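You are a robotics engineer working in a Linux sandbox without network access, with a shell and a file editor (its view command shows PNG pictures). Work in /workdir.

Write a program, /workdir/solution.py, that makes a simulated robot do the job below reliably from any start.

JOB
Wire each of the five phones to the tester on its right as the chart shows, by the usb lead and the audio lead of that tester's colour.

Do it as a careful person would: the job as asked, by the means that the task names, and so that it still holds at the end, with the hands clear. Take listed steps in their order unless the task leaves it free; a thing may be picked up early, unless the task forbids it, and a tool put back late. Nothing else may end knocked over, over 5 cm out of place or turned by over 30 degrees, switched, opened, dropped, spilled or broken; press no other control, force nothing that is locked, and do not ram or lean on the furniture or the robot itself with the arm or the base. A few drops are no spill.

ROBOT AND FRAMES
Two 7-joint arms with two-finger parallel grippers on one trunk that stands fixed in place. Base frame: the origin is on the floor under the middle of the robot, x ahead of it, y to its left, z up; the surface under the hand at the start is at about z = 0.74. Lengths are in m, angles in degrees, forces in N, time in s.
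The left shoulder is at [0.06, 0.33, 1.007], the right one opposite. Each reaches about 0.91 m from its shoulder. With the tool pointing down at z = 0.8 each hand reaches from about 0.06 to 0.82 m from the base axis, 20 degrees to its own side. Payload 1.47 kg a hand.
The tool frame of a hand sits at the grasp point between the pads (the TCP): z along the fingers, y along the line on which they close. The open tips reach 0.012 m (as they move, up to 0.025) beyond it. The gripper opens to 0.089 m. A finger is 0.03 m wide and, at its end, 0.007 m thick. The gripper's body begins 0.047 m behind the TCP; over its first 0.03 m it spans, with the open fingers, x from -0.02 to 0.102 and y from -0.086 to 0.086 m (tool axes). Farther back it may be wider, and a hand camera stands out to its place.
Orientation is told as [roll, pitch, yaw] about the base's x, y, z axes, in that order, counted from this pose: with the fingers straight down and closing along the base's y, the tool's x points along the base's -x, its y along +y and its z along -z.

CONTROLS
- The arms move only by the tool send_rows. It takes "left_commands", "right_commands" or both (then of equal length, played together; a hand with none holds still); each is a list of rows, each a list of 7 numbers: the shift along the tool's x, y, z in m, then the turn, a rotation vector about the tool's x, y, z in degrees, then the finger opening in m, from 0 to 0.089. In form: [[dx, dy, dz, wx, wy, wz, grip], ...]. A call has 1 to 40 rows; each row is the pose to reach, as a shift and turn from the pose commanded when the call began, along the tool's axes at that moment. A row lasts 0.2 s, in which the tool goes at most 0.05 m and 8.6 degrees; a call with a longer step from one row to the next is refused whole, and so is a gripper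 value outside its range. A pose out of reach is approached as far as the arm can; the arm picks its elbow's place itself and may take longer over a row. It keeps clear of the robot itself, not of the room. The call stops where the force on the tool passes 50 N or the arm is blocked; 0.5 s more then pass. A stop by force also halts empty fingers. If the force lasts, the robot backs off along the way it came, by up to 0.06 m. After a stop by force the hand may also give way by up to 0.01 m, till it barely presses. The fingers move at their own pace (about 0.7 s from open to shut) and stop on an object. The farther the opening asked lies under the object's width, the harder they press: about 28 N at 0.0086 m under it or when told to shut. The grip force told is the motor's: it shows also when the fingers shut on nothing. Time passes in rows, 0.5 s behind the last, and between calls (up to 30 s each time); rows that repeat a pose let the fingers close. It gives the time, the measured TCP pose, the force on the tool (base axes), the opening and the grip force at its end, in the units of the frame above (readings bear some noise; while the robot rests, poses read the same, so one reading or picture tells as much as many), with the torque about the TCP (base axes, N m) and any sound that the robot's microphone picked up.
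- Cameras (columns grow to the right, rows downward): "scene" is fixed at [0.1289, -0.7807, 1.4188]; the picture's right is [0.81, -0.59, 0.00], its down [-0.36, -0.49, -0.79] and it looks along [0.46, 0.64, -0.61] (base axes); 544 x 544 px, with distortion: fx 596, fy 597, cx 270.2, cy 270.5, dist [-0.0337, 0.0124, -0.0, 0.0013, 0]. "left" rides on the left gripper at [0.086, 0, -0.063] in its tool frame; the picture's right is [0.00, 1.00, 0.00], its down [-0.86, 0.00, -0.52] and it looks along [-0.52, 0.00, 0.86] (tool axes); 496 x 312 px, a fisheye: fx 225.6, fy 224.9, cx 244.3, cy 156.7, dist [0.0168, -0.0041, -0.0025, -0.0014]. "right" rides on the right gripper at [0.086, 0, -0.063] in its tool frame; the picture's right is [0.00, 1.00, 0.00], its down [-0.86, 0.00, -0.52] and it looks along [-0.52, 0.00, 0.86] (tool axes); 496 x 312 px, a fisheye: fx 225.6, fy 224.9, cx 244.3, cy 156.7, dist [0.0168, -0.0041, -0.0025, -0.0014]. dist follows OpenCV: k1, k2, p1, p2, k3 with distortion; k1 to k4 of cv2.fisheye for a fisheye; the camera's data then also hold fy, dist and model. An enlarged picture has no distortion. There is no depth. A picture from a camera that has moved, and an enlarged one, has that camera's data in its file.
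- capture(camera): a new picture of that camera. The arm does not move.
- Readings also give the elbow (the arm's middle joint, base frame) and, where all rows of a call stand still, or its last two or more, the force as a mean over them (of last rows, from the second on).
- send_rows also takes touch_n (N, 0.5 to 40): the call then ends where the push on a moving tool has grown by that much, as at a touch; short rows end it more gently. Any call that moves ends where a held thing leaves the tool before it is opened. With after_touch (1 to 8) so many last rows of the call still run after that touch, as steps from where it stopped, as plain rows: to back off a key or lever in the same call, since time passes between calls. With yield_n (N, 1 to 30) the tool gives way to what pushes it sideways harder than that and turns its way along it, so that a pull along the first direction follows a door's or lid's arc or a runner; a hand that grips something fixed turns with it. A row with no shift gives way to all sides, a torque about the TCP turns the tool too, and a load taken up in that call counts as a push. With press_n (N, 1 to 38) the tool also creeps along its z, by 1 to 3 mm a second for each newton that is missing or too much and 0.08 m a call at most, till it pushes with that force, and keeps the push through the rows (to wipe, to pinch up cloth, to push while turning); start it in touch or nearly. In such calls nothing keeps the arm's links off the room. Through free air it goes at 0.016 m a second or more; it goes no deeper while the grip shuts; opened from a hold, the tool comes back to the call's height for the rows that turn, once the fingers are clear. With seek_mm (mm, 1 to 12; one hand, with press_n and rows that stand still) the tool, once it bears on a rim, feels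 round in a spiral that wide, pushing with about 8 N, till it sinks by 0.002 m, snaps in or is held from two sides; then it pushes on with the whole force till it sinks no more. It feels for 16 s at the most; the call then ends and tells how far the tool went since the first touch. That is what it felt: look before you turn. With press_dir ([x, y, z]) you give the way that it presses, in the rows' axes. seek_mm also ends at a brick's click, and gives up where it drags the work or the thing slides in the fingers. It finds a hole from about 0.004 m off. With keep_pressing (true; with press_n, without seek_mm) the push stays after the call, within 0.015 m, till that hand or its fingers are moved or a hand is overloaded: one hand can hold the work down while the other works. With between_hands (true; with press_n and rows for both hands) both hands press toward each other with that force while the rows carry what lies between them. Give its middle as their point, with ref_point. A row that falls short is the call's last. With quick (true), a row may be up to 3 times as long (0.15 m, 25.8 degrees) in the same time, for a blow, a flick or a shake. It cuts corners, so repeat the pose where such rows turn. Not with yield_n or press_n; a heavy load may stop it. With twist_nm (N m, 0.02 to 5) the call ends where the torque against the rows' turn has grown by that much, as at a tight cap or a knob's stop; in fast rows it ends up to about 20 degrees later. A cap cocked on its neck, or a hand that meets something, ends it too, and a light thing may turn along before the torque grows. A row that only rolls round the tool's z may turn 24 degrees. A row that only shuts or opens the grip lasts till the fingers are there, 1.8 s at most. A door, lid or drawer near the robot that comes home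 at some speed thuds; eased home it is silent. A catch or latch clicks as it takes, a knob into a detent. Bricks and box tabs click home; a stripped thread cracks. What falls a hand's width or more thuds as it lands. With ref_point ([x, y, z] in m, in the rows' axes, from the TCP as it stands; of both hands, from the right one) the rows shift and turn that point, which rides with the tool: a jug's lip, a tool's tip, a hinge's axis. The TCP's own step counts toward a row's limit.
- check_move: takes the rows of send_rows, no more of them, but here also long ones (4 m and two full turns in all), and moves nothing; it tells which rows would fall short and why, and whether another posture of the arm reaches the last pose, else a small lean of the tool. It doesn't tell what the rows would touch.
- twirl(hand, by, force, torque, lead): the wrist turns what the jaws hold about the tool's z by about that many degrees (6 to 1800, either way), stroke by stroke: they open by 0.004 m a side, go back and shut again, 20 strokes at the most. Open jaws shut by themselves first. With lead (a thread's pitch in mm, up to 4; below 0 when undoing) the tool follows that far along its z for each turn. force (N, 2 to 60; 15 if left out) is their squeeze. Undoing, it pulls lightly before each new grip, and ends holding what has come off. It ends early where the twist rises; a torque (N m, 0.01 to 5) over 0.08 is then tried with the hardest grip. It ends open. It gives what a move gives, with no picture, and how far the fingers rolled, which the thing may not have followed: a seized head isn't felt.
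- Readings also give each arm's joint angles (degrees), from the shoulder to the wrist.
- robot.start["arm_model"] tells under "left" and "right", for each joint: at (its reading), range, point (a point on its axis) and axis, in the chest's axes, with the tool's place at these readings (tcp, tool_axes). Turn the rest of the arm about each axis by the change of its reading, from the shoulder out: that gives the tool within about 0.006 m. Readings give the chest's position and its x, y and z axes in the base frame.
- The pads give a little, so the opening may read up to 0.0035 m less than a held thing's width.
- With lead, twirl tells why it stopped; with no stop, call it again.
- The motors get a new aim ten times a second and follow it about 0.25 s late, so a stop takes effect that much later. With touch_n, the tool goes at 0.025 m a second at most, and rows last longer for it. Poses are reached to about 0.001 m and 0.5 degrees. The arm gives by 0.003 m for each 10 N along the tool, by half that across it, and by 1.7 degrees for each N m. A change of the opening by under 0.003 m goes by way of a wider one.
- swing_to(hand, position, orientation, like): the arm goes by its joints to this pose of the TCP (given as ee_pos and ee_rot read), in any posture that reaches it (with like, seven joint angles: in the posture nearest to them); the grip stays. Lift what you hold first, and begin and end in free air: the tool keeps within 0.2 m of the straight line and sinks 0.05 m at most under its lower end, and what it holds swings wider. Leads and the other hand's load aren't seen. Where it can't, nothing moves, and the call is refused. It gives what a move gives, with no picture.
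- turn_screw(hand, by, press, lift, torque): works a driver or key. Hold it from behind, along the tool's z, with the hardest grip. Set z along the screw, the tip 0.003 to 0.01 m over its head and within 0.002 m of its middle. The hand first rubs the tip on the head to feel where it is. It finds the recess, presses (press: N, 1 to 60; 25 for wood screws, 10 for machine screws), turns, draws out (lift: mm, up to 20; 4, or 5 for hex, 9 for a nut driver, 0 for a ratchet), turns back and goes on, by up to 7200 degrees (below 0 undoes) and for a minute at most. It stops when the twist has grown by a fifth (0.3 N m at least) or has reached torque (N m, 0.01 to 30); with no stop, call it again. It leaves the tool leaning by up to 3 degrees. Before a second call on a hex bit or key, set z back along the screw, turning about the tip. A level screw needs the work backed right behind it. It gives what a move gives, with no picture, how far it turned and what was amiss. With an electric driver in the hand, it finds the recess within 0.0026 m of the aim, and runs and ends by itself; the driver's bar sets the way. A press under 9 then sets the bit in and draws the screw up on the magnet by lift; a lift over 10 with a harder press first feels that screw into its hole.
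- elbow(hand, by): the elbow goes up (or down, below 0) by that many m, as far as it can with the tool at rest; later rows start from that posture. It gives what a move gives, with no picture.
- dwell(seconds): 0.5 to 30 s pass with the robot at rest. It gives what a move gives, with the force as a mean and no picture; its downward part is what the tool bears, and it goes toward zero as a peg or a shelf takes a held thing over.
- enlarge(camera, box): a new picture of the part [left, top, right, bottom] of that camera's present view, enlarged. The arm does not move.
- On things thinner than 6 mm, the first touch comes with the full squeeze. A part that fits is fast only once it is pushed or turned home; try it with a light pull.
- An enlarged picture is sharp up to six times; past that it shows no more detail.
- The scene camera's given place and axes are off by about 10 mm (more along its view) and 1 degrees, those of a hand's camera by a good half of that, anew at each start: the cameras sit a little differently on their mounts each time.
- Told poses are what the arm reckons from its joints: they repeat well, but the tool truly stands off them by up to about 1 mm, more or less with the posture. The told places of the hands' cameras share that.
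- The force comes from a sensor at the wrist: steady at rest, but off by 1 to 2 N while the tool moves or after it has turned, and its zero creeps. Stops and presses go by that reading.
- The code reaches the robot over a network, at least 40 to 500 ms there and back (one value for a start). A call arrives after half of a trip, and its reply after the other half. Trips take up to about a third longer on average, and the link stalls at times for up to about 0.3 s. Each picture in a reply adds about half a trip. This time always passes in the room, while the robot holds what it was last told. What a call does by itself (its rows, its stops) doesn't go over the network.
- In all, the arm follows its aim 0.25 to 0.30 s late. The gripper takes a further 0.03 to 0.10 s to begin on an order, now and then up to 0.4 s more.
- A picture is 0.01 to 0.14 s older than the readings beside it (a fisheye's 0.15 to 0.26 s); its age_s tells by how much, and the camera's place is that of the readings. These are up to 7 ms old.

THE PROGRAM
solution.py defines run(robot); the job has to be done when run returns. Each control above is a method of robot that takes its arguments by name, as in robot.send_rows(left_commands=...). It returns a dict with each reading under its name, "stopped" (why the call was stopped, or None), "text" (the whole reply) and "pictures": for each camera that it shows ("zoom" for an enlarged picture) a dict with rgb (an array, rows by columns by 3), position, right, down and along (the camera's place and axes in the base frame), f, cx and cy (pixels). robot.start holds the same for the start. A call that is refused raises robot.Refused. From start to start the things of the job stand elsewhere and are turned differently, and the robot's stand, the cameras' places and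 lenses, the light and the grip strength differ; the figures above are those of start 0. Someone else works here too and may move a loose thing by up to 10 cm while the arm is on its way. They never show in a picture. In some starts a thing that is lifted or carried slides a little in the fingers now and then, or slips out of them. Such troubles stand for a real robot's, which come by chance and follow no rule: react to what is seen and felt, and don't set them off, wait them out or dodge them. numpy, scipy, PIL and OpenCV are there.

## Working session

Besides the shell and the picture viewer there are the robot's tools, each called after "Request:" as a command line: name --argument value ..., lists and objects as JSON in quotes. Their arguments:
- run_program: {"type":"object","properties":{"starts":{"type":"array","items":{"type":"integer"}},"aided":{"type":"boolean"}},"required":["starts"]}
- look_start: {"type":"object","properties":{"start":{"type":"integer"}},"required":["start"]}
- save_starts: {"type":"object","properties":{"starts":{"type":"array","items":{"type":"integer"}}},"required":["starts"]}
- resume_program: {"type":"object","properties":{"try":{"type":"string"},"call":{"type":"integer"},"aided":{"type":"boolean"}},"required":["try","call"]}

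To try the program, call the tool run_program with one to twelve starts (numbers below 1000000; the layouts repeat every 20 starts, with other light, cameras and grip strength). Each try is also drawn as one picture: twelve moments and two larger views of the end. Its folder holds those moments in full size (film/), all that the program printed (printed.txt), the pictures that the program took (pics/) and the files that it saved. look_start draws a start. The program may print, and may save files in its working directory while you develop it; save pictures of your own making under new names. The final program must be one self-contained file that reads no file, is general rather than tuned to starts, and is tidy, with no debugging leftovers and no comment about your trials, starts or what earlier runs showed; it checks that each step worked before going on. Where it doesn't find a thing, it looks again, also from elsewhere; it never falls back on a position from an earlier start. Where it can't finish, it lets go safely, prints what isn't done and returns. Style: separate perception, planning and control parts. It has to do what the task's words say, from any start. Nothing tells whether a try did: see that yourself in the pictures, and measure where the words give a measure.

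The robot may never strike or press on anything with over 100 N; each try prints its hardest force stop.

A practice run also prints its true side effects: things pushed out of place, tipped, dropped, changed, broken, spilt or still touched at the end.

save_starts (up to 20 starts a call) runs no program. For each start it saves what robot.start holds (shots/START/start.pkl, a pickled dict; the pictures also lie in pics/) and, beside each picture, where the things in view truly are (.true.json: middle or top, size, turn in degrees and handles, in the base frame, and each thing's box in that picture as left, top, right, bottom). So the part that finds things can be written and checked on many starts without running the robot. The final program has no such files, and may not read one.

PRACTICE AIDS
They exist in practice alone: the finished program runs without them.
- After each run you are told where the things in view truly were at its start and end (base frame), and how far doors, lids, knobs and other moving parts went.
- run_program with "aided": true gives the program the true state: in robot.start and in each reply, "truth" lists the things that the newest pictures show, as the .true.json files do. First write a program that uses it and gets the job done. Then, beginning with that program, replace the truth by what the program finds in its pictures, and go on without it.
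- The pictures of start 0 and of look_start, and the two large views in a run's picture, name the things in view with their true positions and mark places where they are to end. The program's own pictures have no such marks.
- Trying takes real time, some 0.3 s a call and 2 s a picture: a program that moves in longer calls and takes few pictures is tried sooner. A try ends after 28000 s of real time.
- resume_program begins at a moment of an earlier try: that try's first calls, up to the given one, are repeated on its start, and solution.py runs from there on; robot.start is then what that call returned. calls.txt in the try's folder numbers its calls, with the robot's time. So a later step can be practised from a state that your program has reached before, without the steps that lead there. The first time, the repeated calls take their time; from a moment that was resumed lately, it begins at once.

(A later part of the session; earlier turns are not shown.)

```bash
cd /workdir && cat src/10_view.py src/50_control.py; cat dev/sv.py; cat dev/t_plan.py; cat dev/an.py; cat dev/ld.py; ls dev; ls
```

```text
# ======================================================================================
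# Perception: pictures
# ======================================================================================

class View:
    """A picture with its camera's pose in some frame, corrected by the error of the camera's mount."""

    def __init__(self, picture, frame, mount_error):
        self.picture = picture
        self.rgb = picture["rgb"]
        told = np.stack([picture["right"], picture["down"], picture["along"]], axis=1)
        self.position = frame.from_base(picture["position"] + told @ mount_error[:3])
        self.axes = turn(yaw=-frame.yaw) @ told @ Rotation.from_rotvec(mount_error[3:]).as_matrix()

    def project(self, points):
        picture = self.picture
        x, y, z = np.moveaxis((np.asarray(points) - self.position) @ self.axes, -1, 0)
        if picture.get("model") == "fisheye":
            radius = np.hypot(x, y) + 1e-12
            angle = np.arctan2(radius, z)
            scale = angle * np.polyval([*picture["dist"][::-1], 1.0], angle ** 2) / radius
        else:
            scale = 1 / np.maximum(z, 1e-6)
        return np.stack([picture["f"] * x * scale + picture["cx"],
                         picture.get("fy", picture["f"]) * y * scale + picture["cy"]], axis=-1)

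    def shows(self, points, margin=1):
        pixels = self.project(points)
        size = np.array(self.rgb.shape[1::-1])
        return np.all((pixels >= margin) & (pixels <= size - 1 - margin), axis=-1)

    def sample(self, points, images):
        """The values of images that lie like the picture, at a two-dimensional array of points."""
        pixels = self.project(points).astype(np.float32)
        return np.stack([cv2.remap(image, pixels, None, cv2.INTER_LINEAR) for image in images])


def colour_strengths(rgb):
    """For each of the five colours, the share of each pixel that it covers."""
    image = rgb.astype(np.float32)
    some = image[::4, ::4].reshape(-1, 3)
    top = some.max(axis=1)
    grey = some[(np.ptp(some, axis=1) < 0.25 * top) & (top > 70) & (top < 250)]
    if len(grey) > 50:
        cast = np.median(grey, axis=0)
        image *= cast.mean() / cast
    hue, saturation, value = cv2.split(cv2.cvtColor(image, cv2.COLOR_RGB2HSV))
    strengths = []
    for own_hue, own_saturation in PAINTS.values():
        gap = np.abs(hue - own_hue)
        chroma = np.clip((27 - np.minimum(gap, 360 - gap)) / 10, 0, 1) * saturation * value
        vivid = np.clip((chroma / (value + 10) / own_saturation - 0.2) / 0.62, 0, 1)
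        strengths.append(np.maximum(cv2.dilate(vivid, disc(2)) * chroma / (cv2.dilate(chroma, disc(2)) + 1), vivid ** 2))
    return np.stack(strengths)


def disc(radius):
    return cv2.getStructuringElement(cv2.MORPH_ELLIPSE, (2 * radius + 1, 2 * radius + 1))


class Grid:
    """Square cells that cover a level rectangle; images on it have rows ahead and columns to the left."""

    def __init__(self, low, high, cell):
        self.low, self.cell = low, cell
        self.places = np.arange(low.real, high.real, cell)[:, None] + 1j * np.arange(low.imag, high.imag, cell)
        self.shape = self.places.shape

    def cells(self, length):
        return max(1, round(length / self.cell))

    def pixels(self, places):
        offsets = (np.ravel(places) - self.low) / self.cell
        return np.column_stack([offsets.imag, offsets.real]).astype(np.float32)

    def read(self, image, places):
        """The image's values at places on the table, 0 outside of it."""
        count = np.size(places)
        block = np.resize(self.pixels(places), (count // 256 + 1, 256, 2))
        return cv2.remap(image, block, None, cv2.INTER_LINEAR).ravel()[:count].reshape(np.shape(places))

    def paint(self, mask, places, width=None, value=1):
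        """Paints the line of that width through these places, or without a width the area that they bound."""
        pixels = [np.round(16 * self.pixels(places)).astype(np.int32)]
        if width:
            cv2.polylines(mask, pixels, False, value, self.cells(width), shift=4)
        else:
            cv2.fillPoly(mask, pixels, value, shift=4)


class Patch:
    """The colours of thin things in a level plane, as one enlarged view shows them, seen from above."""

    def __init__(self, view, grid, height):
        self.grid = grid
        self.eye, self.eye_height = under(view.position), view.position[2] - height
        corners = self.eye + lattice([0, 0.1], [0, 0.1]) * heading(np.angle(under(view.axes[:, 2])))
        mapping = cv2.getPerspectiveTransform(np.float32(view.project(above(corners, height))), grid.pixels(corners))
        self.seen, *strengths = (cv2.warpPerspective(image, mapping, grid.shape[::-1]) for image in
                                 [np.ones(view.rgb.shape[:2], np.float32), *colour_strengths(view.rgb)])
        size = tuple(count // grid.cells(0.004) for count in grid.shape[::-1])
        known = cv2.resize(self.seen, size, interpolation=cv2.INTER_AREA) > 0.99
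        self.strengths = [self.without_ground(strength, known) for strength in strengths]

    @staticmethod
    def without_ground(strength, known):
        """Takes away what belongs to broad coloured areas, such as mats."""
        coarse = cv2.resize(strength, known.shape[::-1], interpolation=cv2.INTER_AREA)
        lowest = cv2.erode(np.where(known, coarse, 1), np.ones((9, 9), np.uint8))
        ground = cv2.dilate(np.where(known, lowest, 0), np.ones((11, 11), np.uint8))
        ground = cv2.resize(np.minimum(ground, 0.6), strength.shape[::-1])
        return np.maximum(strength - ground, 0) / (1 - ground)

    def slant(self, place):
        """How far a thing at this place seems to shift for each unit of its height."""
        return (place - self.eye) / self.eye_height


def own_and_other(strengths, colour):
    """The strength of one colour, and that of the strongest other one."""
    others = list(strengths)
    return others.pop(COLOURS.index(colour)), reduce(np.maximum, others)


# ======================================================================================
# Control: hands
# ======================================================================================

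ROW_TIME, ROWS_PER_CALL = 0.2, 40
MAX_STEP, MAX_TURN = 0.045, 8 * DEG
HOVER_HEIGHT = 0.075        # at which the finger tips clear the rack

# Joint angles with the elbow out, which leave the wrist room to turn either way; the second
# set gives the same shape with the shoulder turned round.
POSTURES = [[-75, 48, 112, 110, -36, 95, -135], [105, -48, -68, 110, -36, 95, -135]]
ELBOW_HEIGHTS = (1.16, 1.25)
FOLDED_ELBOW = 155          # degrees, beyond which the hand may meet its own upper arm


class Setback(Exception):
    """A step did not work. The hands let go, and the table is looked at afresh."""


def tool_frame(pose):
    """The TCP and the tool's axes for a pose (x, y, z, roll, pitch, yaw) of the finger tips."""
    axes = turn(*pose[3:]) @ TOOL_DOWN
    return pose[:3] - FINGER_REACH * axes[:, 2], axes


def raised(pose, height):
    return np.array([*pose[:2], height, *pose[3:]])


def advanced(pose, distance):
    return np.array([pose[0] + distance, *pose[1:]])


def along_legs(waypoints, speed, smoothing=2, rest=0):
    """Poses, one for each row, along straight legs; smoothed over some rows, with some at rest after them."""
    waypoints = np.array(waypoints)
    legs = np.diff(waypoints, axis=0)
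    turns = np.linalg.norm(legs[:, 3:], axis=1)
    lengths = np.linalg.norm(legs[:, :3], axis=1) + FINGER_REACH * turns
    marks = np.append(0, np.cumsum(np.maximum(lengths / min(speed * ROW_TIME, MAX_STEP), turns / MAX_TURN) + 1e-6))
    count = int(np.ceil(marks[-1]))
    progress = np.arange(2 - smoothing, count + smoothing + rest) / count * marks[-1]
    return np.stack([np.convolve(np.interp(progress, marks, column), np.ones(smoothing) / smoothing, "valid")
                     for column in waypoints.T], axis=1)


class Hand:
    """One arm with its gripper and camera. Poses are those of the middle of the finger tips."""

    def __init__(self, body, side):
        self.body, self.side, self.sign = body, side, SIDES[side]
        self.frame, self.mount_error = Frame(NOMINAL_TABLE_Z * UP), np.zeros(6)
        self.pose = self.measured_pose()
        self.opening = min(self.width, WIDE_OPEN)
        self.first_sight = body.readings["pictures"][side], self.frame, tool_frame(self.pose)

    def reading(self, name):
        return self.body.readings[f"{self.side}_{name}"]

    @property
    def width(self):
        return self.reading("grip_width")

    def use_frame(self, frame, mount_error):
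        self.frame, self.mount_error = frame, mount_error
        self.pose = self.measured_pose()

    def measured_pose(self):
        angles = np.radians(self.reading("ee_rot"))
        angles[2] = own_yaw(self.side, angles[2] - self.frame.yaw)
        return np.append(self.frame.from_base(self.reading("ee_pos")) - FINGER_REACH * turn(*angles) @ UP, angles)

    def is_at(self, pose, slack=1):
        gap = self.measured_pose() - pose
        return np.linalg.norm(gap[:3]) < slack * 3 * MM and np.linalg.norm(wrap(gap[3:])) < slack * 1.5 * DEG

    def rows(self, poses):
        origin, axes = tool_frame(self.pose)
        rows = []
        for tcp, new_axes in map(tool_frame, poses):
            twist = Rotation.from_matrix(axes.T @ new_axes).as_rotvec(degrees=True)
            rows.append([*((tcp - origin) @ axes).tolist(), *twist.tolist(), float(self.opening)])
        return rows

    def go(self, *waypoints, speed=0.2, smoothing=2, rest=0, **options):
        """Moves through the waypoints; tells whether it got there."""
        return self.body.play({self: along_legs([self.pose, *waypoints], speed, smoothing, rest)}, **options)

    def grip(self, opening, *waypoints, speed=0.12):
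        """Sets the fingers, then moves on through the waypoints, if any; gives the opening reached."""
        self.opening = min(opening, WIDE_OPEN)
        path = along_legs([self.pose, *waypoints], speed) if waypoints else [self.pose]
        self.body.play({self: np.array([self.pose, *path])})
        return self.width

    def way_to(self, pose):
        """Waypoints to a pose, led in by a rise clear of the rack if the hand is low."""
        return [raised(self.pose, HOVER_HEIGHT), pose] if self.pose[2] < 0.055 else [pose]

    def catch_up(self, pose):
        """Gets the hand to a pose that it may have fallen short of. Close to the shoulder it first makes
        room by going ahead; elsewhere a lower elbow gives the wrist more room."""
        for attempt in range(3):
            self.pose = self.measured_pose()
            if self.is_at(pose):
                break
            if attempt and self.reading("joint angles")[3] > FOLDED_ELBOW and self.pose[2] > 0.02:
                self.go(advanced(self.pose, 0.04))
                self.body.call("elbow", hand=self.side, by=0.04)
            elif attempt:
                self.body.call("elbow", hand=self.side, by=-0.03)
            self.go(*self.way_to(pose), rest=2)
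        self.pose = self.measured_pose()
        return self.is_at(pose)

    def mend_posture(self):
        """Swings the arm into its working posture if it is in another one. The hand must be high up."""
        angles = self.reading("joint angles")
        if angles[1] > 0 > angles[6] and ELBOW_HEIGHTS[0] < self.reading("elbow")[2] < ELBOW_HEIGHTS[1]:
            return
        for posture in POSTURES:
            try:
                self.body.call("swing_to", hand=self.side, position=list(self.reading("ee_pos")),
                               orientation=list(self.reading("ee_rot")), like=posture)
                break
            except Setback as e:
                log('swing refused', e)  #DBG
                continue
        log('swung', self.side, angles, self.reading("joint angles"), self.reading("elbow"), self.body.readings['time'], self.body.readings['stopped'])  #DBG
        self.pose = self.measured_pose()

    def view_of(self, picture):
        return View(picture, self.frame, self.mount_error)

    def look(self):
        return self.view_of(self.body.robot.capture(camera=self.side)["pictures"][self.side])

    def look_at(self, points):
        """An enlarged view that holds these points, as far as the camera sees them."""
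        tcp, axes = tool_frame(self.measured_pose())
        picture, first_frame, (first_tcp, first_axes) = self.first_sight
        as_at_first = first_tcp + (np.reshape(points, (-1, 3)) - tcp) @ axes @ first_axes.T
        pixels = View(picture, first_frame, self.mount_error).project(as_at_first)
        size = np.array(picture["rgb"].shape[1::-1])
        low = np.clip(pixels.min(axis=0), 0, size - 30)
        high = np.clip(pixels.max(axis=0), low + 30, size)
        box = [int(value) for value in (*low, *high)]
        return self.view_of(self.body.robot.enlarge(camera=self.side, box=box)["pictures"]["zoom"])


class Body:
    """The link to the robot, with its newest readings."""

    def __init__(self, robot):
        self.robot, self.readings = robot, robot.start
        self.hands = {side: Hand(self, side) for side in SIDES}

    def call(self, control, **arguments):
        try:
            self.readings = getattr(self.robot, control)(**arguments)
        except self.robot.Refused as refusal:
            raise Setback(f"a move was refused: {refusal}") from refusal

    def heard(self, sound):
        return sound in str(self.readings.get("heard"))

    def play(self, paths, **options):
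        """Plays paths of poses for one hand or both; tells whether they ran to their ends."""
        length = max(map(len, paths.values()))
        turns_far = any(np.ptp(path[:, 5]) > 160 * DEG for path in paths.values())
        for indices in np.array_split(np.arange(length), np.ceil(length / (20 if turns_far else ROWS_PER_CALL))):
            parts = {hand: path[np.minimum(indices, len(path) - 1)] for hand, path in paths.items()}
            self.call("send_rows", **{f"{hand.side}_commands": hand.rows(part) for hand, part in parts.items()}, **options)
            arrived = not self.readings["stopped"] and all(hand.is_at(part[-1], slack=3) for hand, part in parts.items())
            for hand, part in parts.items():
                hand.pose = part[-1] if arrived else hand.measured_pose()
                log('   ', hand.side[0], '%.1f' % self.readings['time'], len(part), mm(part[-1]), 'err', mm(hand.measured_pose() - part[-1]), 'F', np.round(hand.reading('contact_force'), 1), 'w %.1f' % (hand.width * 1000), np.round(hand.reading('joint angles')).astype(int), 'e%.2f' % hand.reading('elbow')[2], (self.readings['stopped'] or '')[:110], self.readings.get('heard', ''), '' if arrived or self.readings['stopped'] else 'SHORT ' + self.readings['text'][:300].replace('\n', ' '))  #DBG
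            if not arrived:
                return False
        return True

    def travel(self, goals):
        """Takes empty hands through free air to their poses, and lets them come to rest.
        Gives the hands that got there."""
        self.play({hand: along_legs([hand.pose, *hand.way_to(goal)], speed=0.22, rest=2) for hand, goal in goals.items()})
        return [hand for hand, goal in goals.items() if hand.catch_up(goal)]


# usage: sv.py run n1 n2 a-b ...  : top-down true-colour mosaics of surveys; run may be '017:42'; '@v,hw' zooms on a part
import sys; sys.path.insert(0,'dev')
from ld import *
def mosaic(views,v0=0,hw=0.45,cell=0.0014,u0=-0.36,u1=0.0):
    g=Grid(complex(u0,v0-hw),complex(u1,v0+hw-1e-6),cell); out=np.zeros((*g.shape,3),np.uint8); near=np.full(g.shape,9.)
    for v in views:
        P=above(g.places,0.002); im=np.moveaxis(v.sample(P,[cv2.GaussianBlur(v.rgb,(0,0),0.5)[...,i].copy() for i in range(3)]),0,-1)
        d=np.abs(g.places.imag-v.position[1])+1e-3*np.abs(g.places.imag-under(v.position+0.35*v.axes[:,2]).imag); b=v.shows(P)&(d<near); out[b]=im[b]; near[b]=d[b]
    return out[::-1,::-1].copy()
if __name__=='__main__':
    ims=[]; run=None; v0,hw=0,0.45
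    for a in sys.argv[1:]:
        if 'start' in a: run=a; continue
        if ':' in a: run=a.replace(':','_start'); continue
        if a[0]=='@': v0,hw=map(float,a[1:].split(',')); continue
        r=list(map(int,a.split('-')))
        for n in range(r[0],r[-1]+1):
            d=lp(f'runs/{run}/survey{n:02d}.pkl'); im=mosaic(d[0],v0,hw); cv2.putText(im,run[9:]+':s%d'%n,(4,im.shape[0]-6),0,0.5,(255,0,255),1); ims.append(np.pad(im,((0,3),(0,3),(0,0))))
    w=max(i.shape[1] for i in ims); ims=[np.pad(i,((0,0),(0,w-i.shape[1]),(0,0))) for i in ims]; c=min(1950//w,len(ims))
    while len(ims)%c: ims.append(ims[0]*0)
    cv2.imwrite('tmp/a.png',np.vstack([np.hstack(ims[i:i+c]) for i in range(0,len(ims),c)])[:,:,::-1])
import sys; sys.path.insert(0,'dev')
from ld import *
import time
def planner_for(run):
    rack,shots,f=lp(sorted(glob.glob(f'runs/{run}/cal*.pkl'))[-1]); return Planner(sockets_of(['red','yellow','green','blue','purple']),f['left'][0])
def table_of(run,n):
    views,seated,hw=lp(f'runs/{run}/survey{int(n):02d}.pkl'); return Table(views,Grid(complex(-0.41,-hw),complex(-0.004,hw),0.8*MM)),set(seated)
if __name__=='__main__':
    for n in sys.argv[1:]:
        if 'start' in n: run=n; continue
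        p=planner_for(run); t=time.process_time(); table,p.seated=table_of(run,n); t1=time.process_time()
        print(run,n); s=p.next_step(table); print('   %.1f+%.1fs'%(t1-t,time.process_time()-t1))
# compact story of a run: one line per irregular step
import sys,re,glob
SH={'lead is caught or has slipped':'CAUGHT','fingers did not get just that lead':'MISS','fingers did not get just the plug':'MISS','lead is no longer where it was':'GONE','plug is no longer where it was':'GONE','fingers did not get down to the table':'HIGH','plug did not go in':'NOTIN','plug cannot be taken as it lies':'NOROOM','plug lay on its side':'SIDE','lead has slipped':'SLIP'}
mx=int(sys.argv[1]) if sys.argv[1].isdigit() else 99
for run in sorted(r for a in sys.argv[1:] for r in glob.glob('/workdir/runs/'+a)):
    out=[]; last=''
    for l in open(f'{run}/log.txt'):
        l=l.strip(); p=l.split()
        if l.startswith('saved'):
            last=p[1][0]+p[2]
            if p[1]=='survey': out.append(['s'+p[2]])
        elif not out: continue
        elif l.startswith('offers'): out[-1].append('%.0f'%float(p[1].split(':')[1]) if len(p)>1 else 'NONE')
        elif l.startswith('move'): out[-1].append(f'{p[1]}')
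        elif l.startswith('close'): out[-1].append(f'{p[1]}')
        elif l.startswith('held'):
            d=float(re.search(r'droop (\S+)',l)[1])
            if abs(d)>=5: out[-1].append(f'DROOP{d:.0f}')
        elif l.startswith('push') or l.startswith('seek'):
            if not(p[1]=='True' and p[0]=='push'): out[-1].append(f'{p[0].upper()}-{p[1][0]}{p[2]}]')
        elif l.startswith('SETBACK'):
            t=' '.join(p[3:] if p[2]=='the' else p[2:]); out[-1].append('!'+SH.get(t,t))
        elif l.startswith('gaps') and re.search(r'None|\((\'\w+\'), (np.float\d+\()?(1\.[3-9]|[2-9])',l): out[-1].append('GAPS'+re.sub(r"np.float64|[(),'\[\]]",'',l[4:]))
    s='== '+run[14:]+':'
    for o in out[:mx]:
        if len(o)==3 and float(o[1])<8 and len(o[2])==5: s+=' '+o[2]
        else: s+=' ['+' '.join(o)+']'
    print(s)
import glob,json,cv2,numpy as np,sys,types
def src(parts=None):
    fs=sorted(glob.glob('/workdir/src/*.py'))
    return ''.join(open(f).read() for f in fs)
m=types.ModuleType('sol'); sys.modules['sol']=m; open('/workdir/tmp/sol_cur.py','w').write(src()); exec(compile(src(),'/workdir/tmp/sol_cur.py','exec'),m.__dict__)
globals().update({k:v for k,v in m.__dict__.items() if not k.startswith('__')})
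def load(f):
    d=json.load(open(f[:-4]+'.json')); d={k:(np.array(v) if isinstance(v,list) else v) for k,v in d.items()}
    d['rgb']=cv2.imread(f)[:,:,::-1].copy(); return d
np.set_printoptions(suppress=True,precision=4,linewidth=200)
def truth(st,cam='left'):
    out={}
    for cam in('left','right','scene'):
        for x in json.load(open(f'shots/{st}/pics/000_{cam}.true.json'))['things']: out[(x['name'],tuple(x['centre']))]=x
    return list(out.values())
import pickle
def unplain(o):
    if isinstance(o,dict) and '_' in o:
        d=dict(o); t=d.pop('_')
        if t=='View':
            v=View.__new__(View); v.__dict__.update(d); v.rgb=d['picture']['rgb']; return v
        return m.__dict__[t](**d)
    if isinstance(o,list): return [unplain(i) for i in o]
    if isinstance(o,dict) and 'rgb' not in o: return {k:unplain(v) for k,v in o.items()}
    return o
def lp(f): return unplain(pickle.load(open(f,'rb')))
def mm(p):
    p=np.array(p,float); return '['+' '.join(['%.1f'%(v*1000) for v in p[:3]]+['%.1f'%(v/DEG) for v in p[3:]])+']'
def cmm(c): return '(%.1f,%.1f)'%(c.real*1000,c.imag*1000)
m.log=print; m.save=lambda *a:None; m.mm=mm; m.cmm=cmm
def short(s):
    k=s.end.socket; return k.colour[0]+k.lead[0]+k.device[0]+'/'+s.arm.side[0]+(('r' if len(s.way)>4 else 'b' if s.width>0.005 else 'P' if s.landing.real<-0.175 else 'c') if isinstance(s,Move) else '')
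m.short=short
an.py
e10.py
e11.py
e2.py
e3.py
e4.py
e5.py
e6.py
e7.py
ed.py
geo.py
hl.sh
ik.py
ld.py
main1.py
main10.py
main11.py
main8.py
main9.py
mk.sh
mont.py
sh.py
showclose.py
sv.py
t.py
t_cal.py
t_cal2.py
t_drag.py
t_drag2.py
t_held.py
t_leads.py
t_per.py
t_plan.py
t_seat.py
t_second.py
t_sleeve.py
tail.py
xlib.py
dev
pics
runs
shots
solution.py
src
src_v1
src_v2
src_v3
start0
tmp
```

```bash
cd /workdir && python3 dev/an.py 30 '017_*' | cut -c1-900; python3 dev/sv.py 017:57 0-23
```

```text
== 017_start42: [s1 7 yut/lP] rap/l rat/l rup/l rut/l yut/l yup/l [s8 8 gut/rP] but/r [s10 3 bup/lc !MISS] [s11 4 bup/lc] [s12 6 bup/rc !MISS] [s13 7 bup/rc !CAUGHT] [s14 8 bup/rc] [s15 12 bat/rP] put/r [s17 -1 pup/r DROOP20] pat/r [s19 -2 pap/rb] [s20 1 pap/rb] pap/r [s22 17 yap/lb] gat/r gap/l [s25 9 yap/lb] [s26 10 bap/r] [s27 5 bat/r PUSH-F[-2.0]] [s28 10 gup/r] [s29 9 gut/r] [s30 13 bup/rc !CAUGHT]
== 017_start44: [s1 8 gup/rP] [s2 4 pat/rP] but/r bup/r bap/r bat/r put/r pup/r pat/r [s10 1 pap/rb] pap/r [s12 4 yat/lP] gup/r gut/r gat/r gap/l [s17 10 yup/lP] [s18 8 rap/l] rat/l rup/l [s21 2 rut/lb] rut/l yut/l yup/l yap/l yat/r
== 017_start46: [s1 4 bap/rP] put/r pup/r pat/r [s5 -2 pap/rb] pap/r [s7 8 rup/lP] [s8 2 yut/l PUSH-F[2.6]] yup/l rat/l rap/l rup/l rut/l yap/l yat/l [s16 8 gup/rP] bap/r [s18 -4 bat/r !HIGH] bat/r but/r [s21 6 gut/rP] [s22 8 gup/rP] bup/r [s24 2 gup/r DROOP-6] gut/r [s26 7 gap/lr] [s27 11 gap/lr] gap/l [s29 -4 gat/r !MISS] [s30 -4 gat/l !MISS]
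== 017_start48: [s1 3 bat/rP] pup/r put/r pat/r pap/r [s6 4 gup/rP] bap/r [s8 -3 bat/r !MISS] [s9 1 bat/r !HIGH] but/r [s11 4 bup/rc !GONE] bup/r [s13 4 bat/r !HIGH] [s14 4 bat/rb !CAUGHT] [s15 5 bat/rb] bat/r [s17 10 yut/lP] rat/l [s19 6 yut/lP] rap/l [s21 11 gat/lP] [s22 8 rut/lP] yut/l yup/l rup/l [s26 2 rut/lb] [s27 -5 rut/l DROOP12 PUSH-F[-5.8] SEEK-T[-4.4]] [s28 6 yat/lb] [s29 9 yat/lb] gup/l
== 017_start49: [s1 7 yut/lP] rup/l rut/l [s4 1 rap/l DROOP6] [s5 -1 rat/lb] rat/l [s7 6 gap/lP] yut/l [s9 -4 yup/l !MISS] yup/l yap/l [s12 8 gap/lP] [s13 9 gat/lP] yat/r [s15 8 bup/lP] gat/r gap/l gup/r gut/r [s20 10 pap/rP] bap/r [s22 20 put/rP] bat/r pat/r [s25 5 pap/rb !CAUGHT] [s26 2 pap/rb] [s27 8 pap/rc !HIGH] [s28 11 put/rb] [s29 0 pap/r PUSH-F[-0.7] !NOTIN] [s30 8 pap/rb !MISS]
== 017_start50: [s1 4 bap/rP] pup/r put/r pat/r [s5 -2 pap/rb] pap/r [s7 5 yup/lP] rap/l rat/l rup/l [s11 -4 rut/l !HIGH] rut/l [s13 4 gap/lP] yut/l yup/l yap/l yat/l [s18 12 bup/lP] gup/r gut/r bap/r bat/r but/r bup/r [s25 13 gap/lc !MISS] [s26 11 gap/lb] gat/r [s28 -6 gap/l DROOP12 PUSH-F[-10.6] SEEK-F[-9.3] !NOTIN] [s29 5 gap/r !CAUGHT] [s30 8 gap/lc]
== 017_start53: [s1 5 yut/lP] rat/l rap/l rup/l rut/l [s6 4 gap/lP] yut/l yap/l yat/l [s10 10 bap/rP] put/r [s12 -2 pup/rb] pup/r [s14 7 pat/rb] [s15 1 pat/r DROOP10 PUSH-F[-2.5]] [s16 8 pap/rc !GONE] [s17 10 pap/rc !GONE] [s18 12 pap/rc !GONE] [s19 14 gut/rP] but/r bup/r gup/l gut/l bap/r bat/r [s26 9 gap/l !HIGH] [s27 10 gap/lb !HIGH] [s28 13 gap/l !HIGH] [s29 11 gap/lr] gat/r
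== 017_start54: [s1 5 yut/lP] rat/l rap/l rup/l [s5 -5 rut/l !HIGH] rut/l [s7 4 gat/rP] yut/r [s9 -4 yup/l !MISS] [s10 -0 yup/l !MISS] yap/l yat/r [s13 3 yup/l !CAUGHT] [s14 4 yup/lb] [s15 5 but/rP] gat/r gap/r gup/r gut/r [s20 7 pap/rP] bap/r bat/r pup/r put/r pat/r [s26 2 pap/rb] [s27 4 pap/rb] pap/r [s29 8 yup/lc !MISS] [s30 9 yup/lc]
== 017_start55: [s1 4 yup/lP] rat/l rap/l rup/l rut/l [s6 9 gut/rP] [s7 4 pap/rP] but/r bup/r bap/r bat/r [s12 7 pup/rr] pup/r put/r pat/r pap/r [s17 12 yap/lP] gat/r gap/l yut/l yup/l yap/l yat/r [s24 11 gup/lr] gut/r gup/r
== 017_start57: [s1 5 gut/rP] [s2 5 yap/rP] gup/r gut/r gat/r gap/l [s7 5 yut/lP] rap/l rat/l rup/l [s11 6 but/rb] but/r bup/r bap/r [s15 9 rut/lb] yap/l yat/r yut/l [s19 8 yup/l PUSH-F[-1.6] PUSH-F[-4.6] !NOTIN] [s20 7 rut/lc] [s21 -4 rut/l DROOP6 PUSH-F[-7.0] SEEK-T[0.1]] [s22 9 bat/rc !CAUGHT] bat/r put/r pup/r pap/r [s27 8 pat/rc !HIGH] pat/r [s29 18 yup/lc !CAUGHT] [s30 21 yup/lc !CAUGHT]
== 017_start58: [s1 9 rut/lP] [s2 6 gap/lP] yap/l [s4 6 gat/lP] [s5 -6 yat/r PUSH-F[-12.1] SEEK-F[-3.6]] [s6 6 bup/rP] [s7 2 gup/r PUSH-F[-4.9] SEEK-T[1.5]] gut/r [s9 4 pap/rP] but/r [s11 -4 bup/r PUSH-F[-4.6] SEEK-T[1.6]] bap/r bat/r [s14 4 pat/r PUSH-F[-11.9] SEEK-T[-0.4]] put/r [s16 -2 pup/rb] [s17 2 pap/rb] pap/r [s19 3 pup/rb] pup/r [s21 8 yup/lr] rat/l rap/l yut/l yup/l rup/l [s27 2 rut/lb] rut/l [s29 NONE] [s30 12 gat/r !NOROOM]
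== 017_start59: [s1 4 yup/lP] [s2 5 bat/rP] put/r pup/r pat/r pap/r but/r [s8 6 yap/rP] gat/r gap/l [s11 4 rut/lP] yap/l [s13 -3 yat/r PUSH-F[-2.7] !NOTIN] yut/l rat/l rap/l yup/l [s18 7 gut/rb] bap/r bat/r [s21 7 gut/r !MISS] [s22 -3 bup/r !NOROOM] [s23 11 yat/lc !GONE] [s24 12 gut/l DROOP19 PUSH-F[-12.7] SEEK-F[-11.5] !NOTIN] [s25 13 rut/lP] [s26 6 yat/lc !CAUGHT] [s27 8 yat/lc !CAUGHT] [s28 -6 yat/l DROOP6] [s29 15 gut/lb] [s30 16 bup/lc]Traceback (most recent call last):
  File "/workdir/dev/sv.py", line 18, in <module>
    d=lp(f'runs/{run}/survey{n:02d}.pkl'); im=mosaic(d[0],v0,hw); cv2.putText(im,run[9:]+':s%d'%n,(4,im.shape[0]-6),0,0.5,(255,0,255),1); ims.append(np.pad(im,((0,3),(0,3),(0,0))))
  File "/workdir/dev/ld.py", line 26, in lp
    def lp(f): return unplain(pickle.load(open(f,'rb')))
                                          ~~~~^^^^^^^^
FileNotFoundError: [Errno 2] No such file or directory: 'runs/017_start57/survey00.pkl'
```

View /workdir/tmp/a.png

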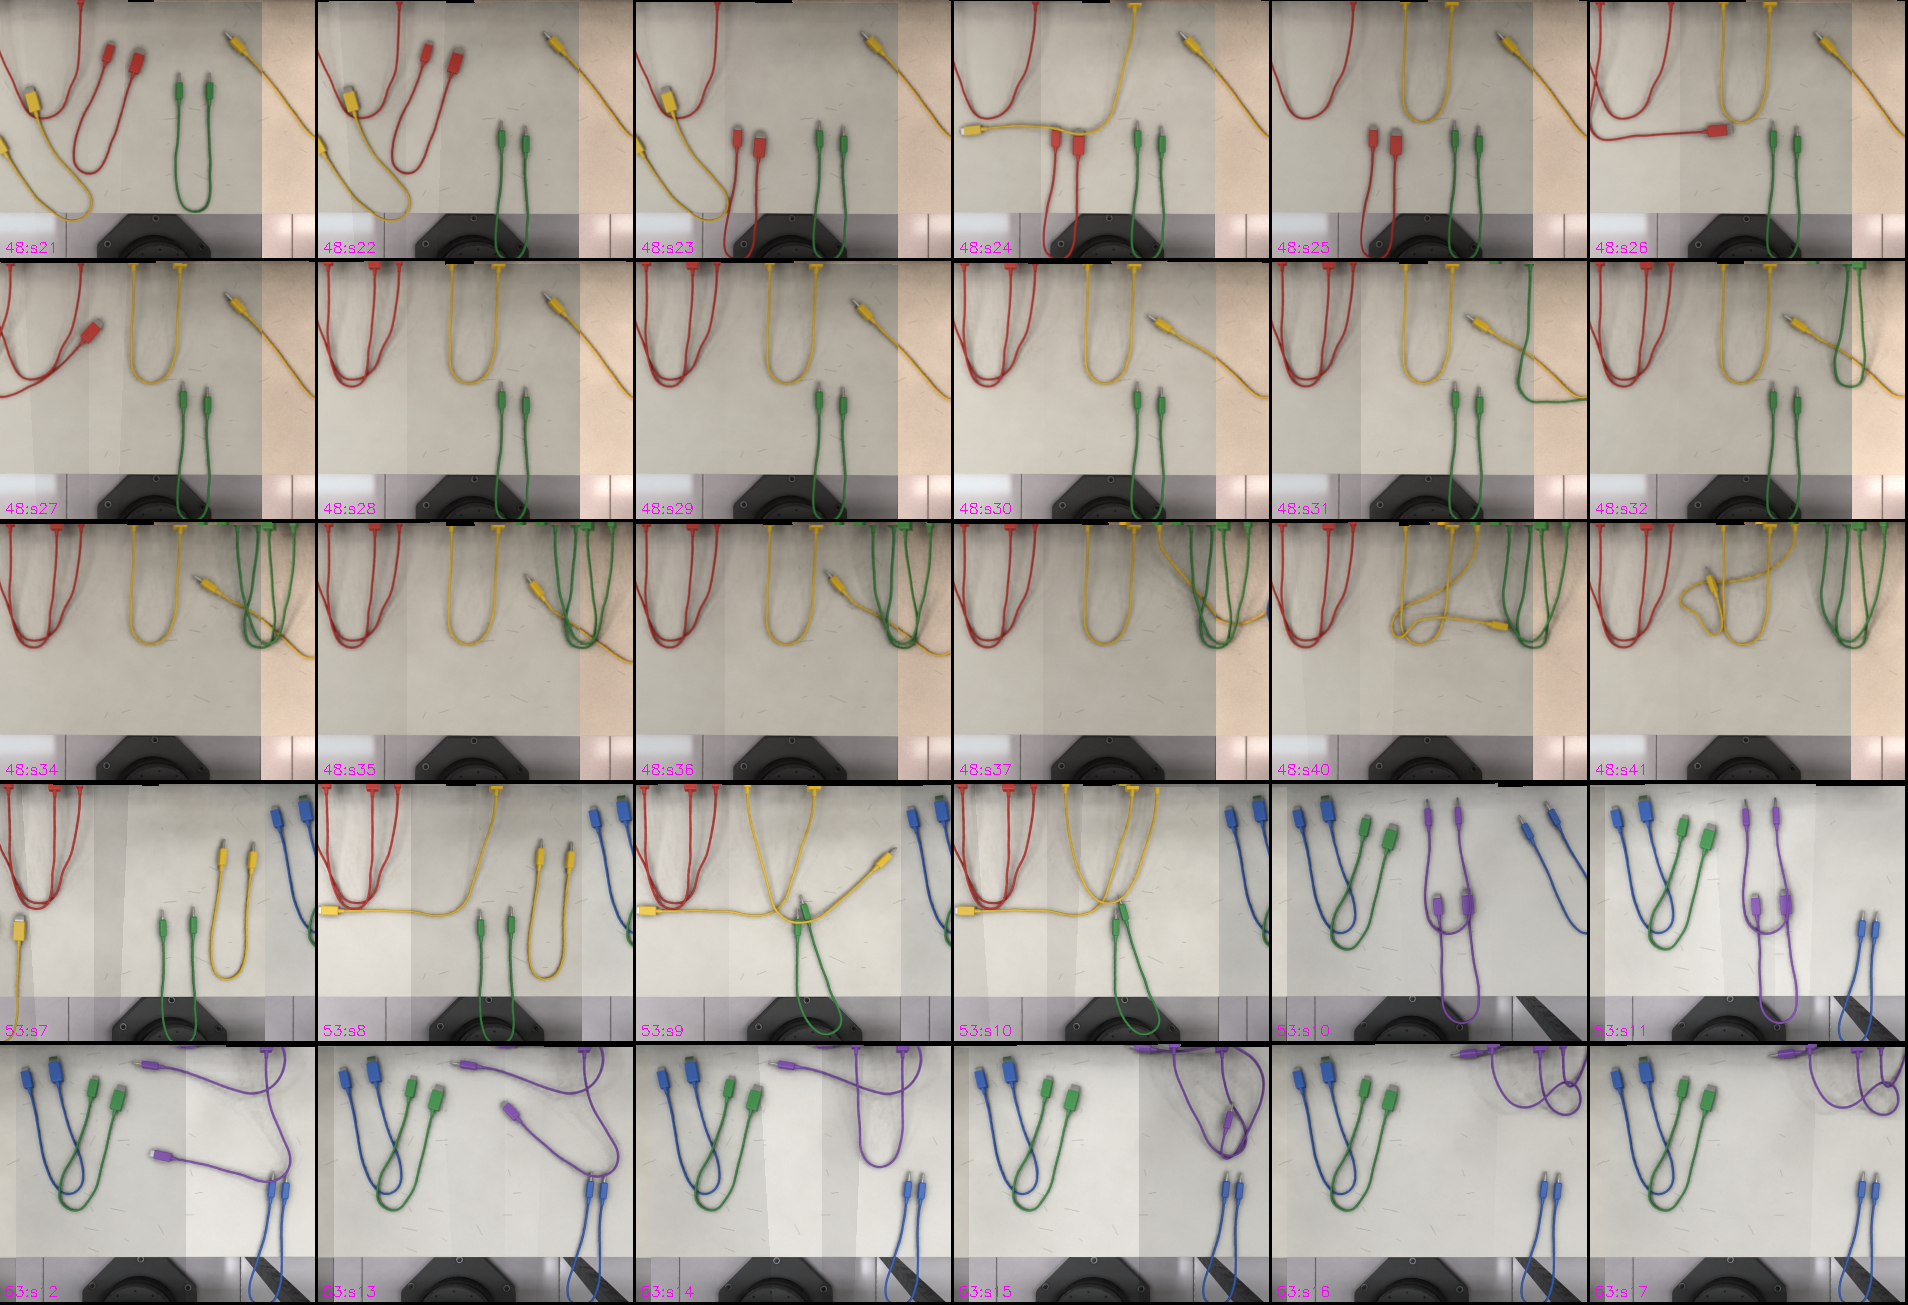

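```bash
cd /workdir && python3 dev/sv.py 017:57 1-3 7-8 10-22
```

```text
(no output)
```

View /workdir/tmp/a.png

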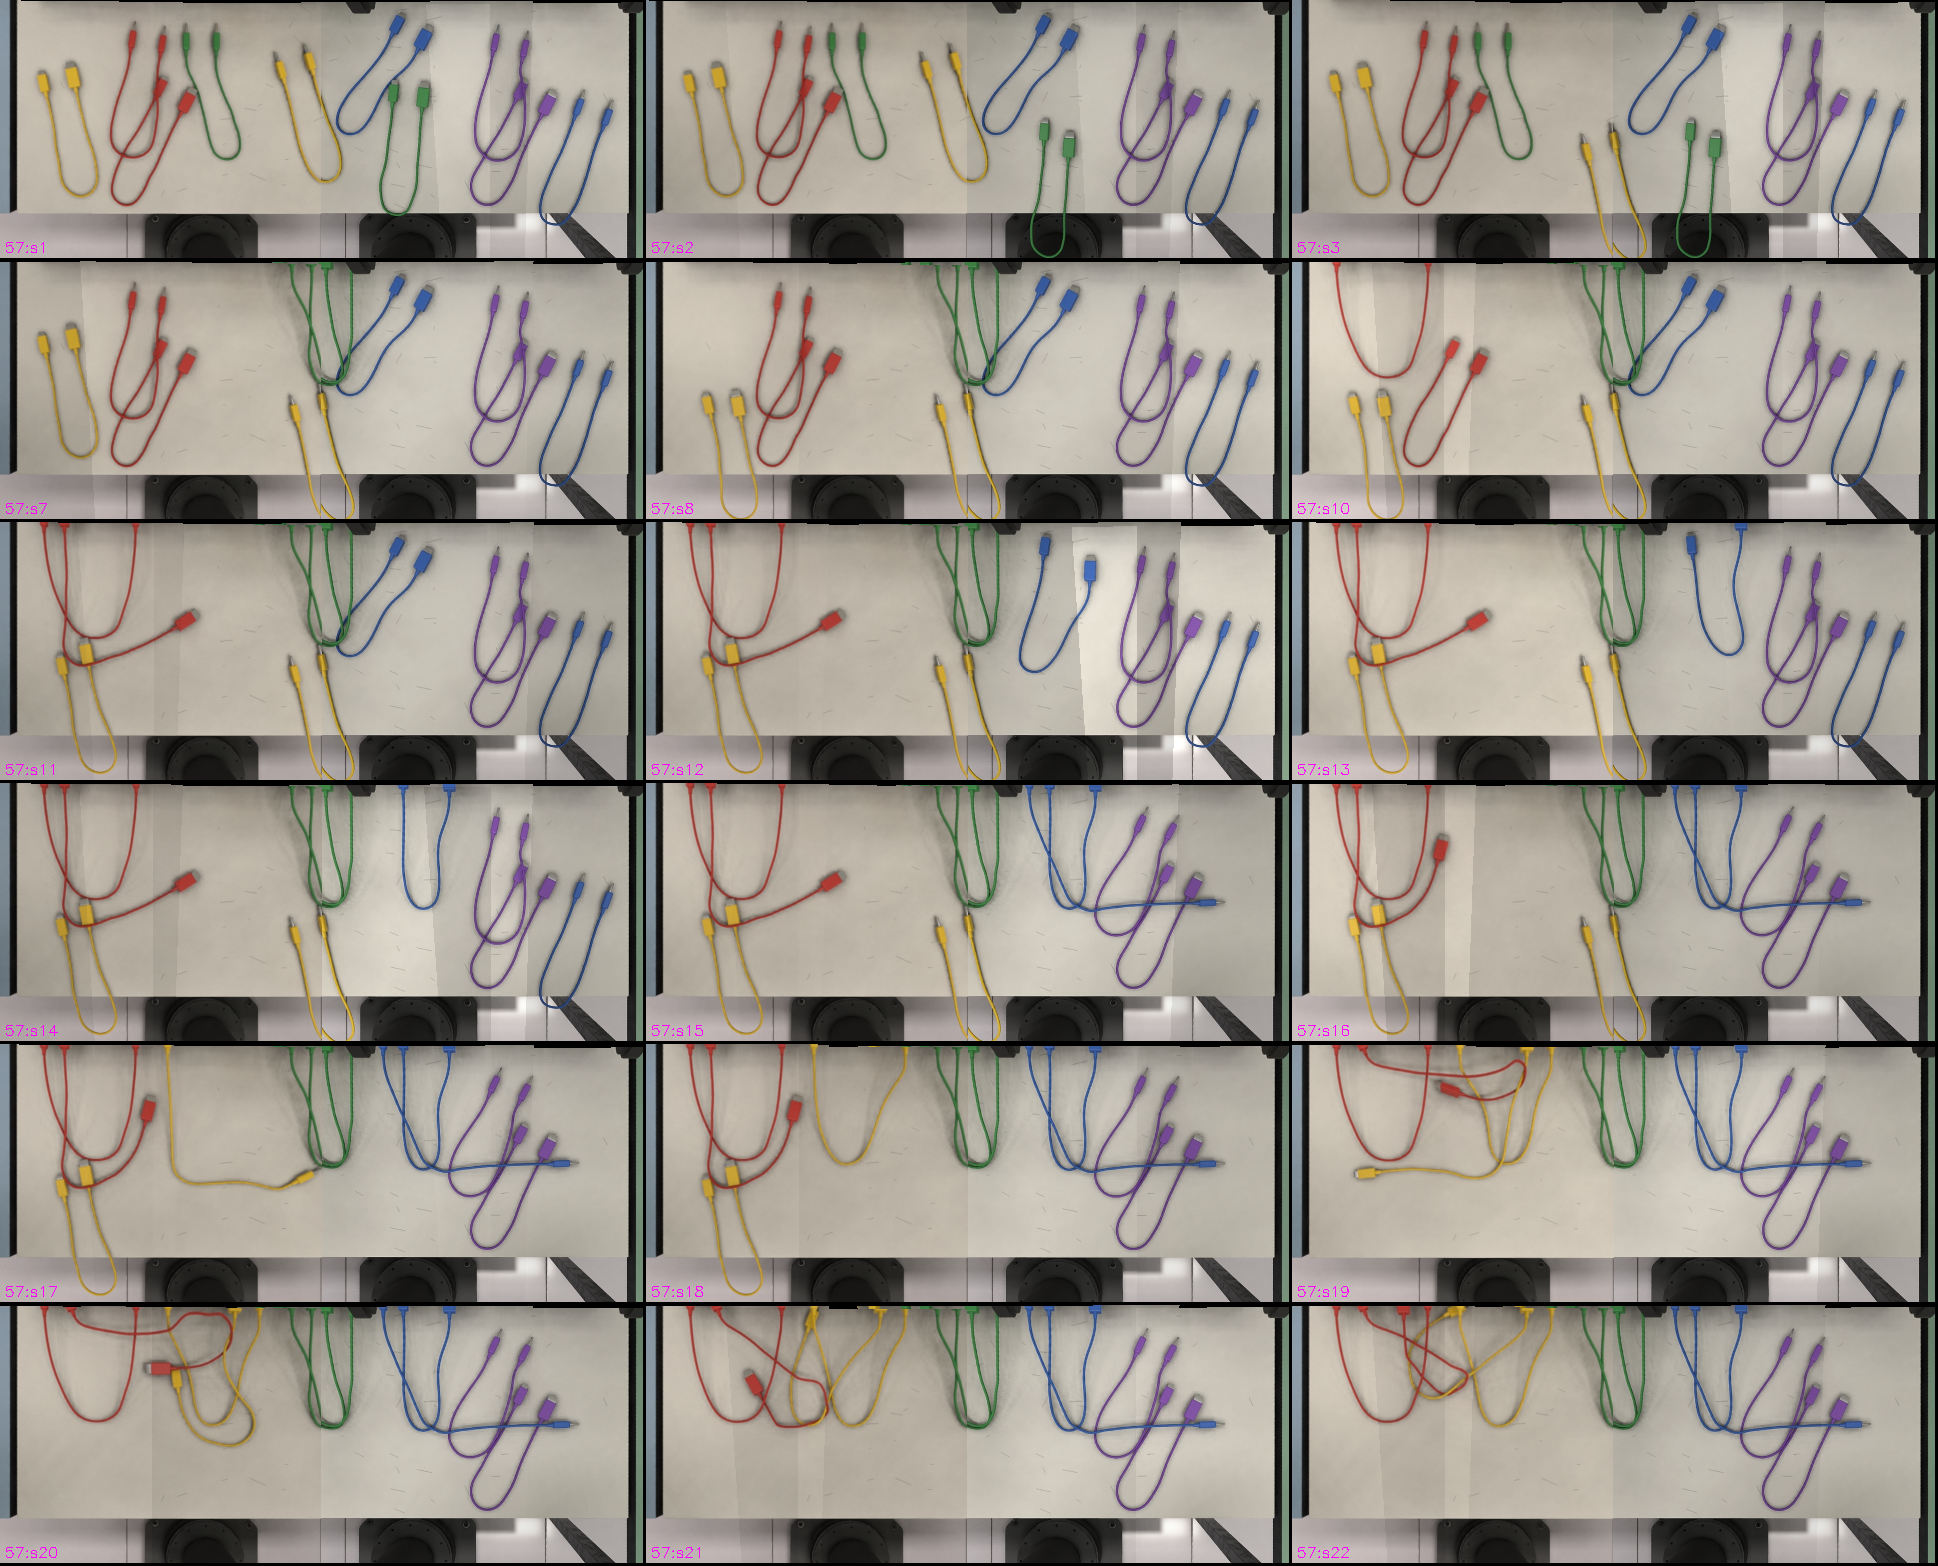

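```bash
cd /workdir && python3 dev/sv.py 017:59 1 3 7-9 11-14 17-23 017:58 1-6 21-22
```

```text
(no output)
```

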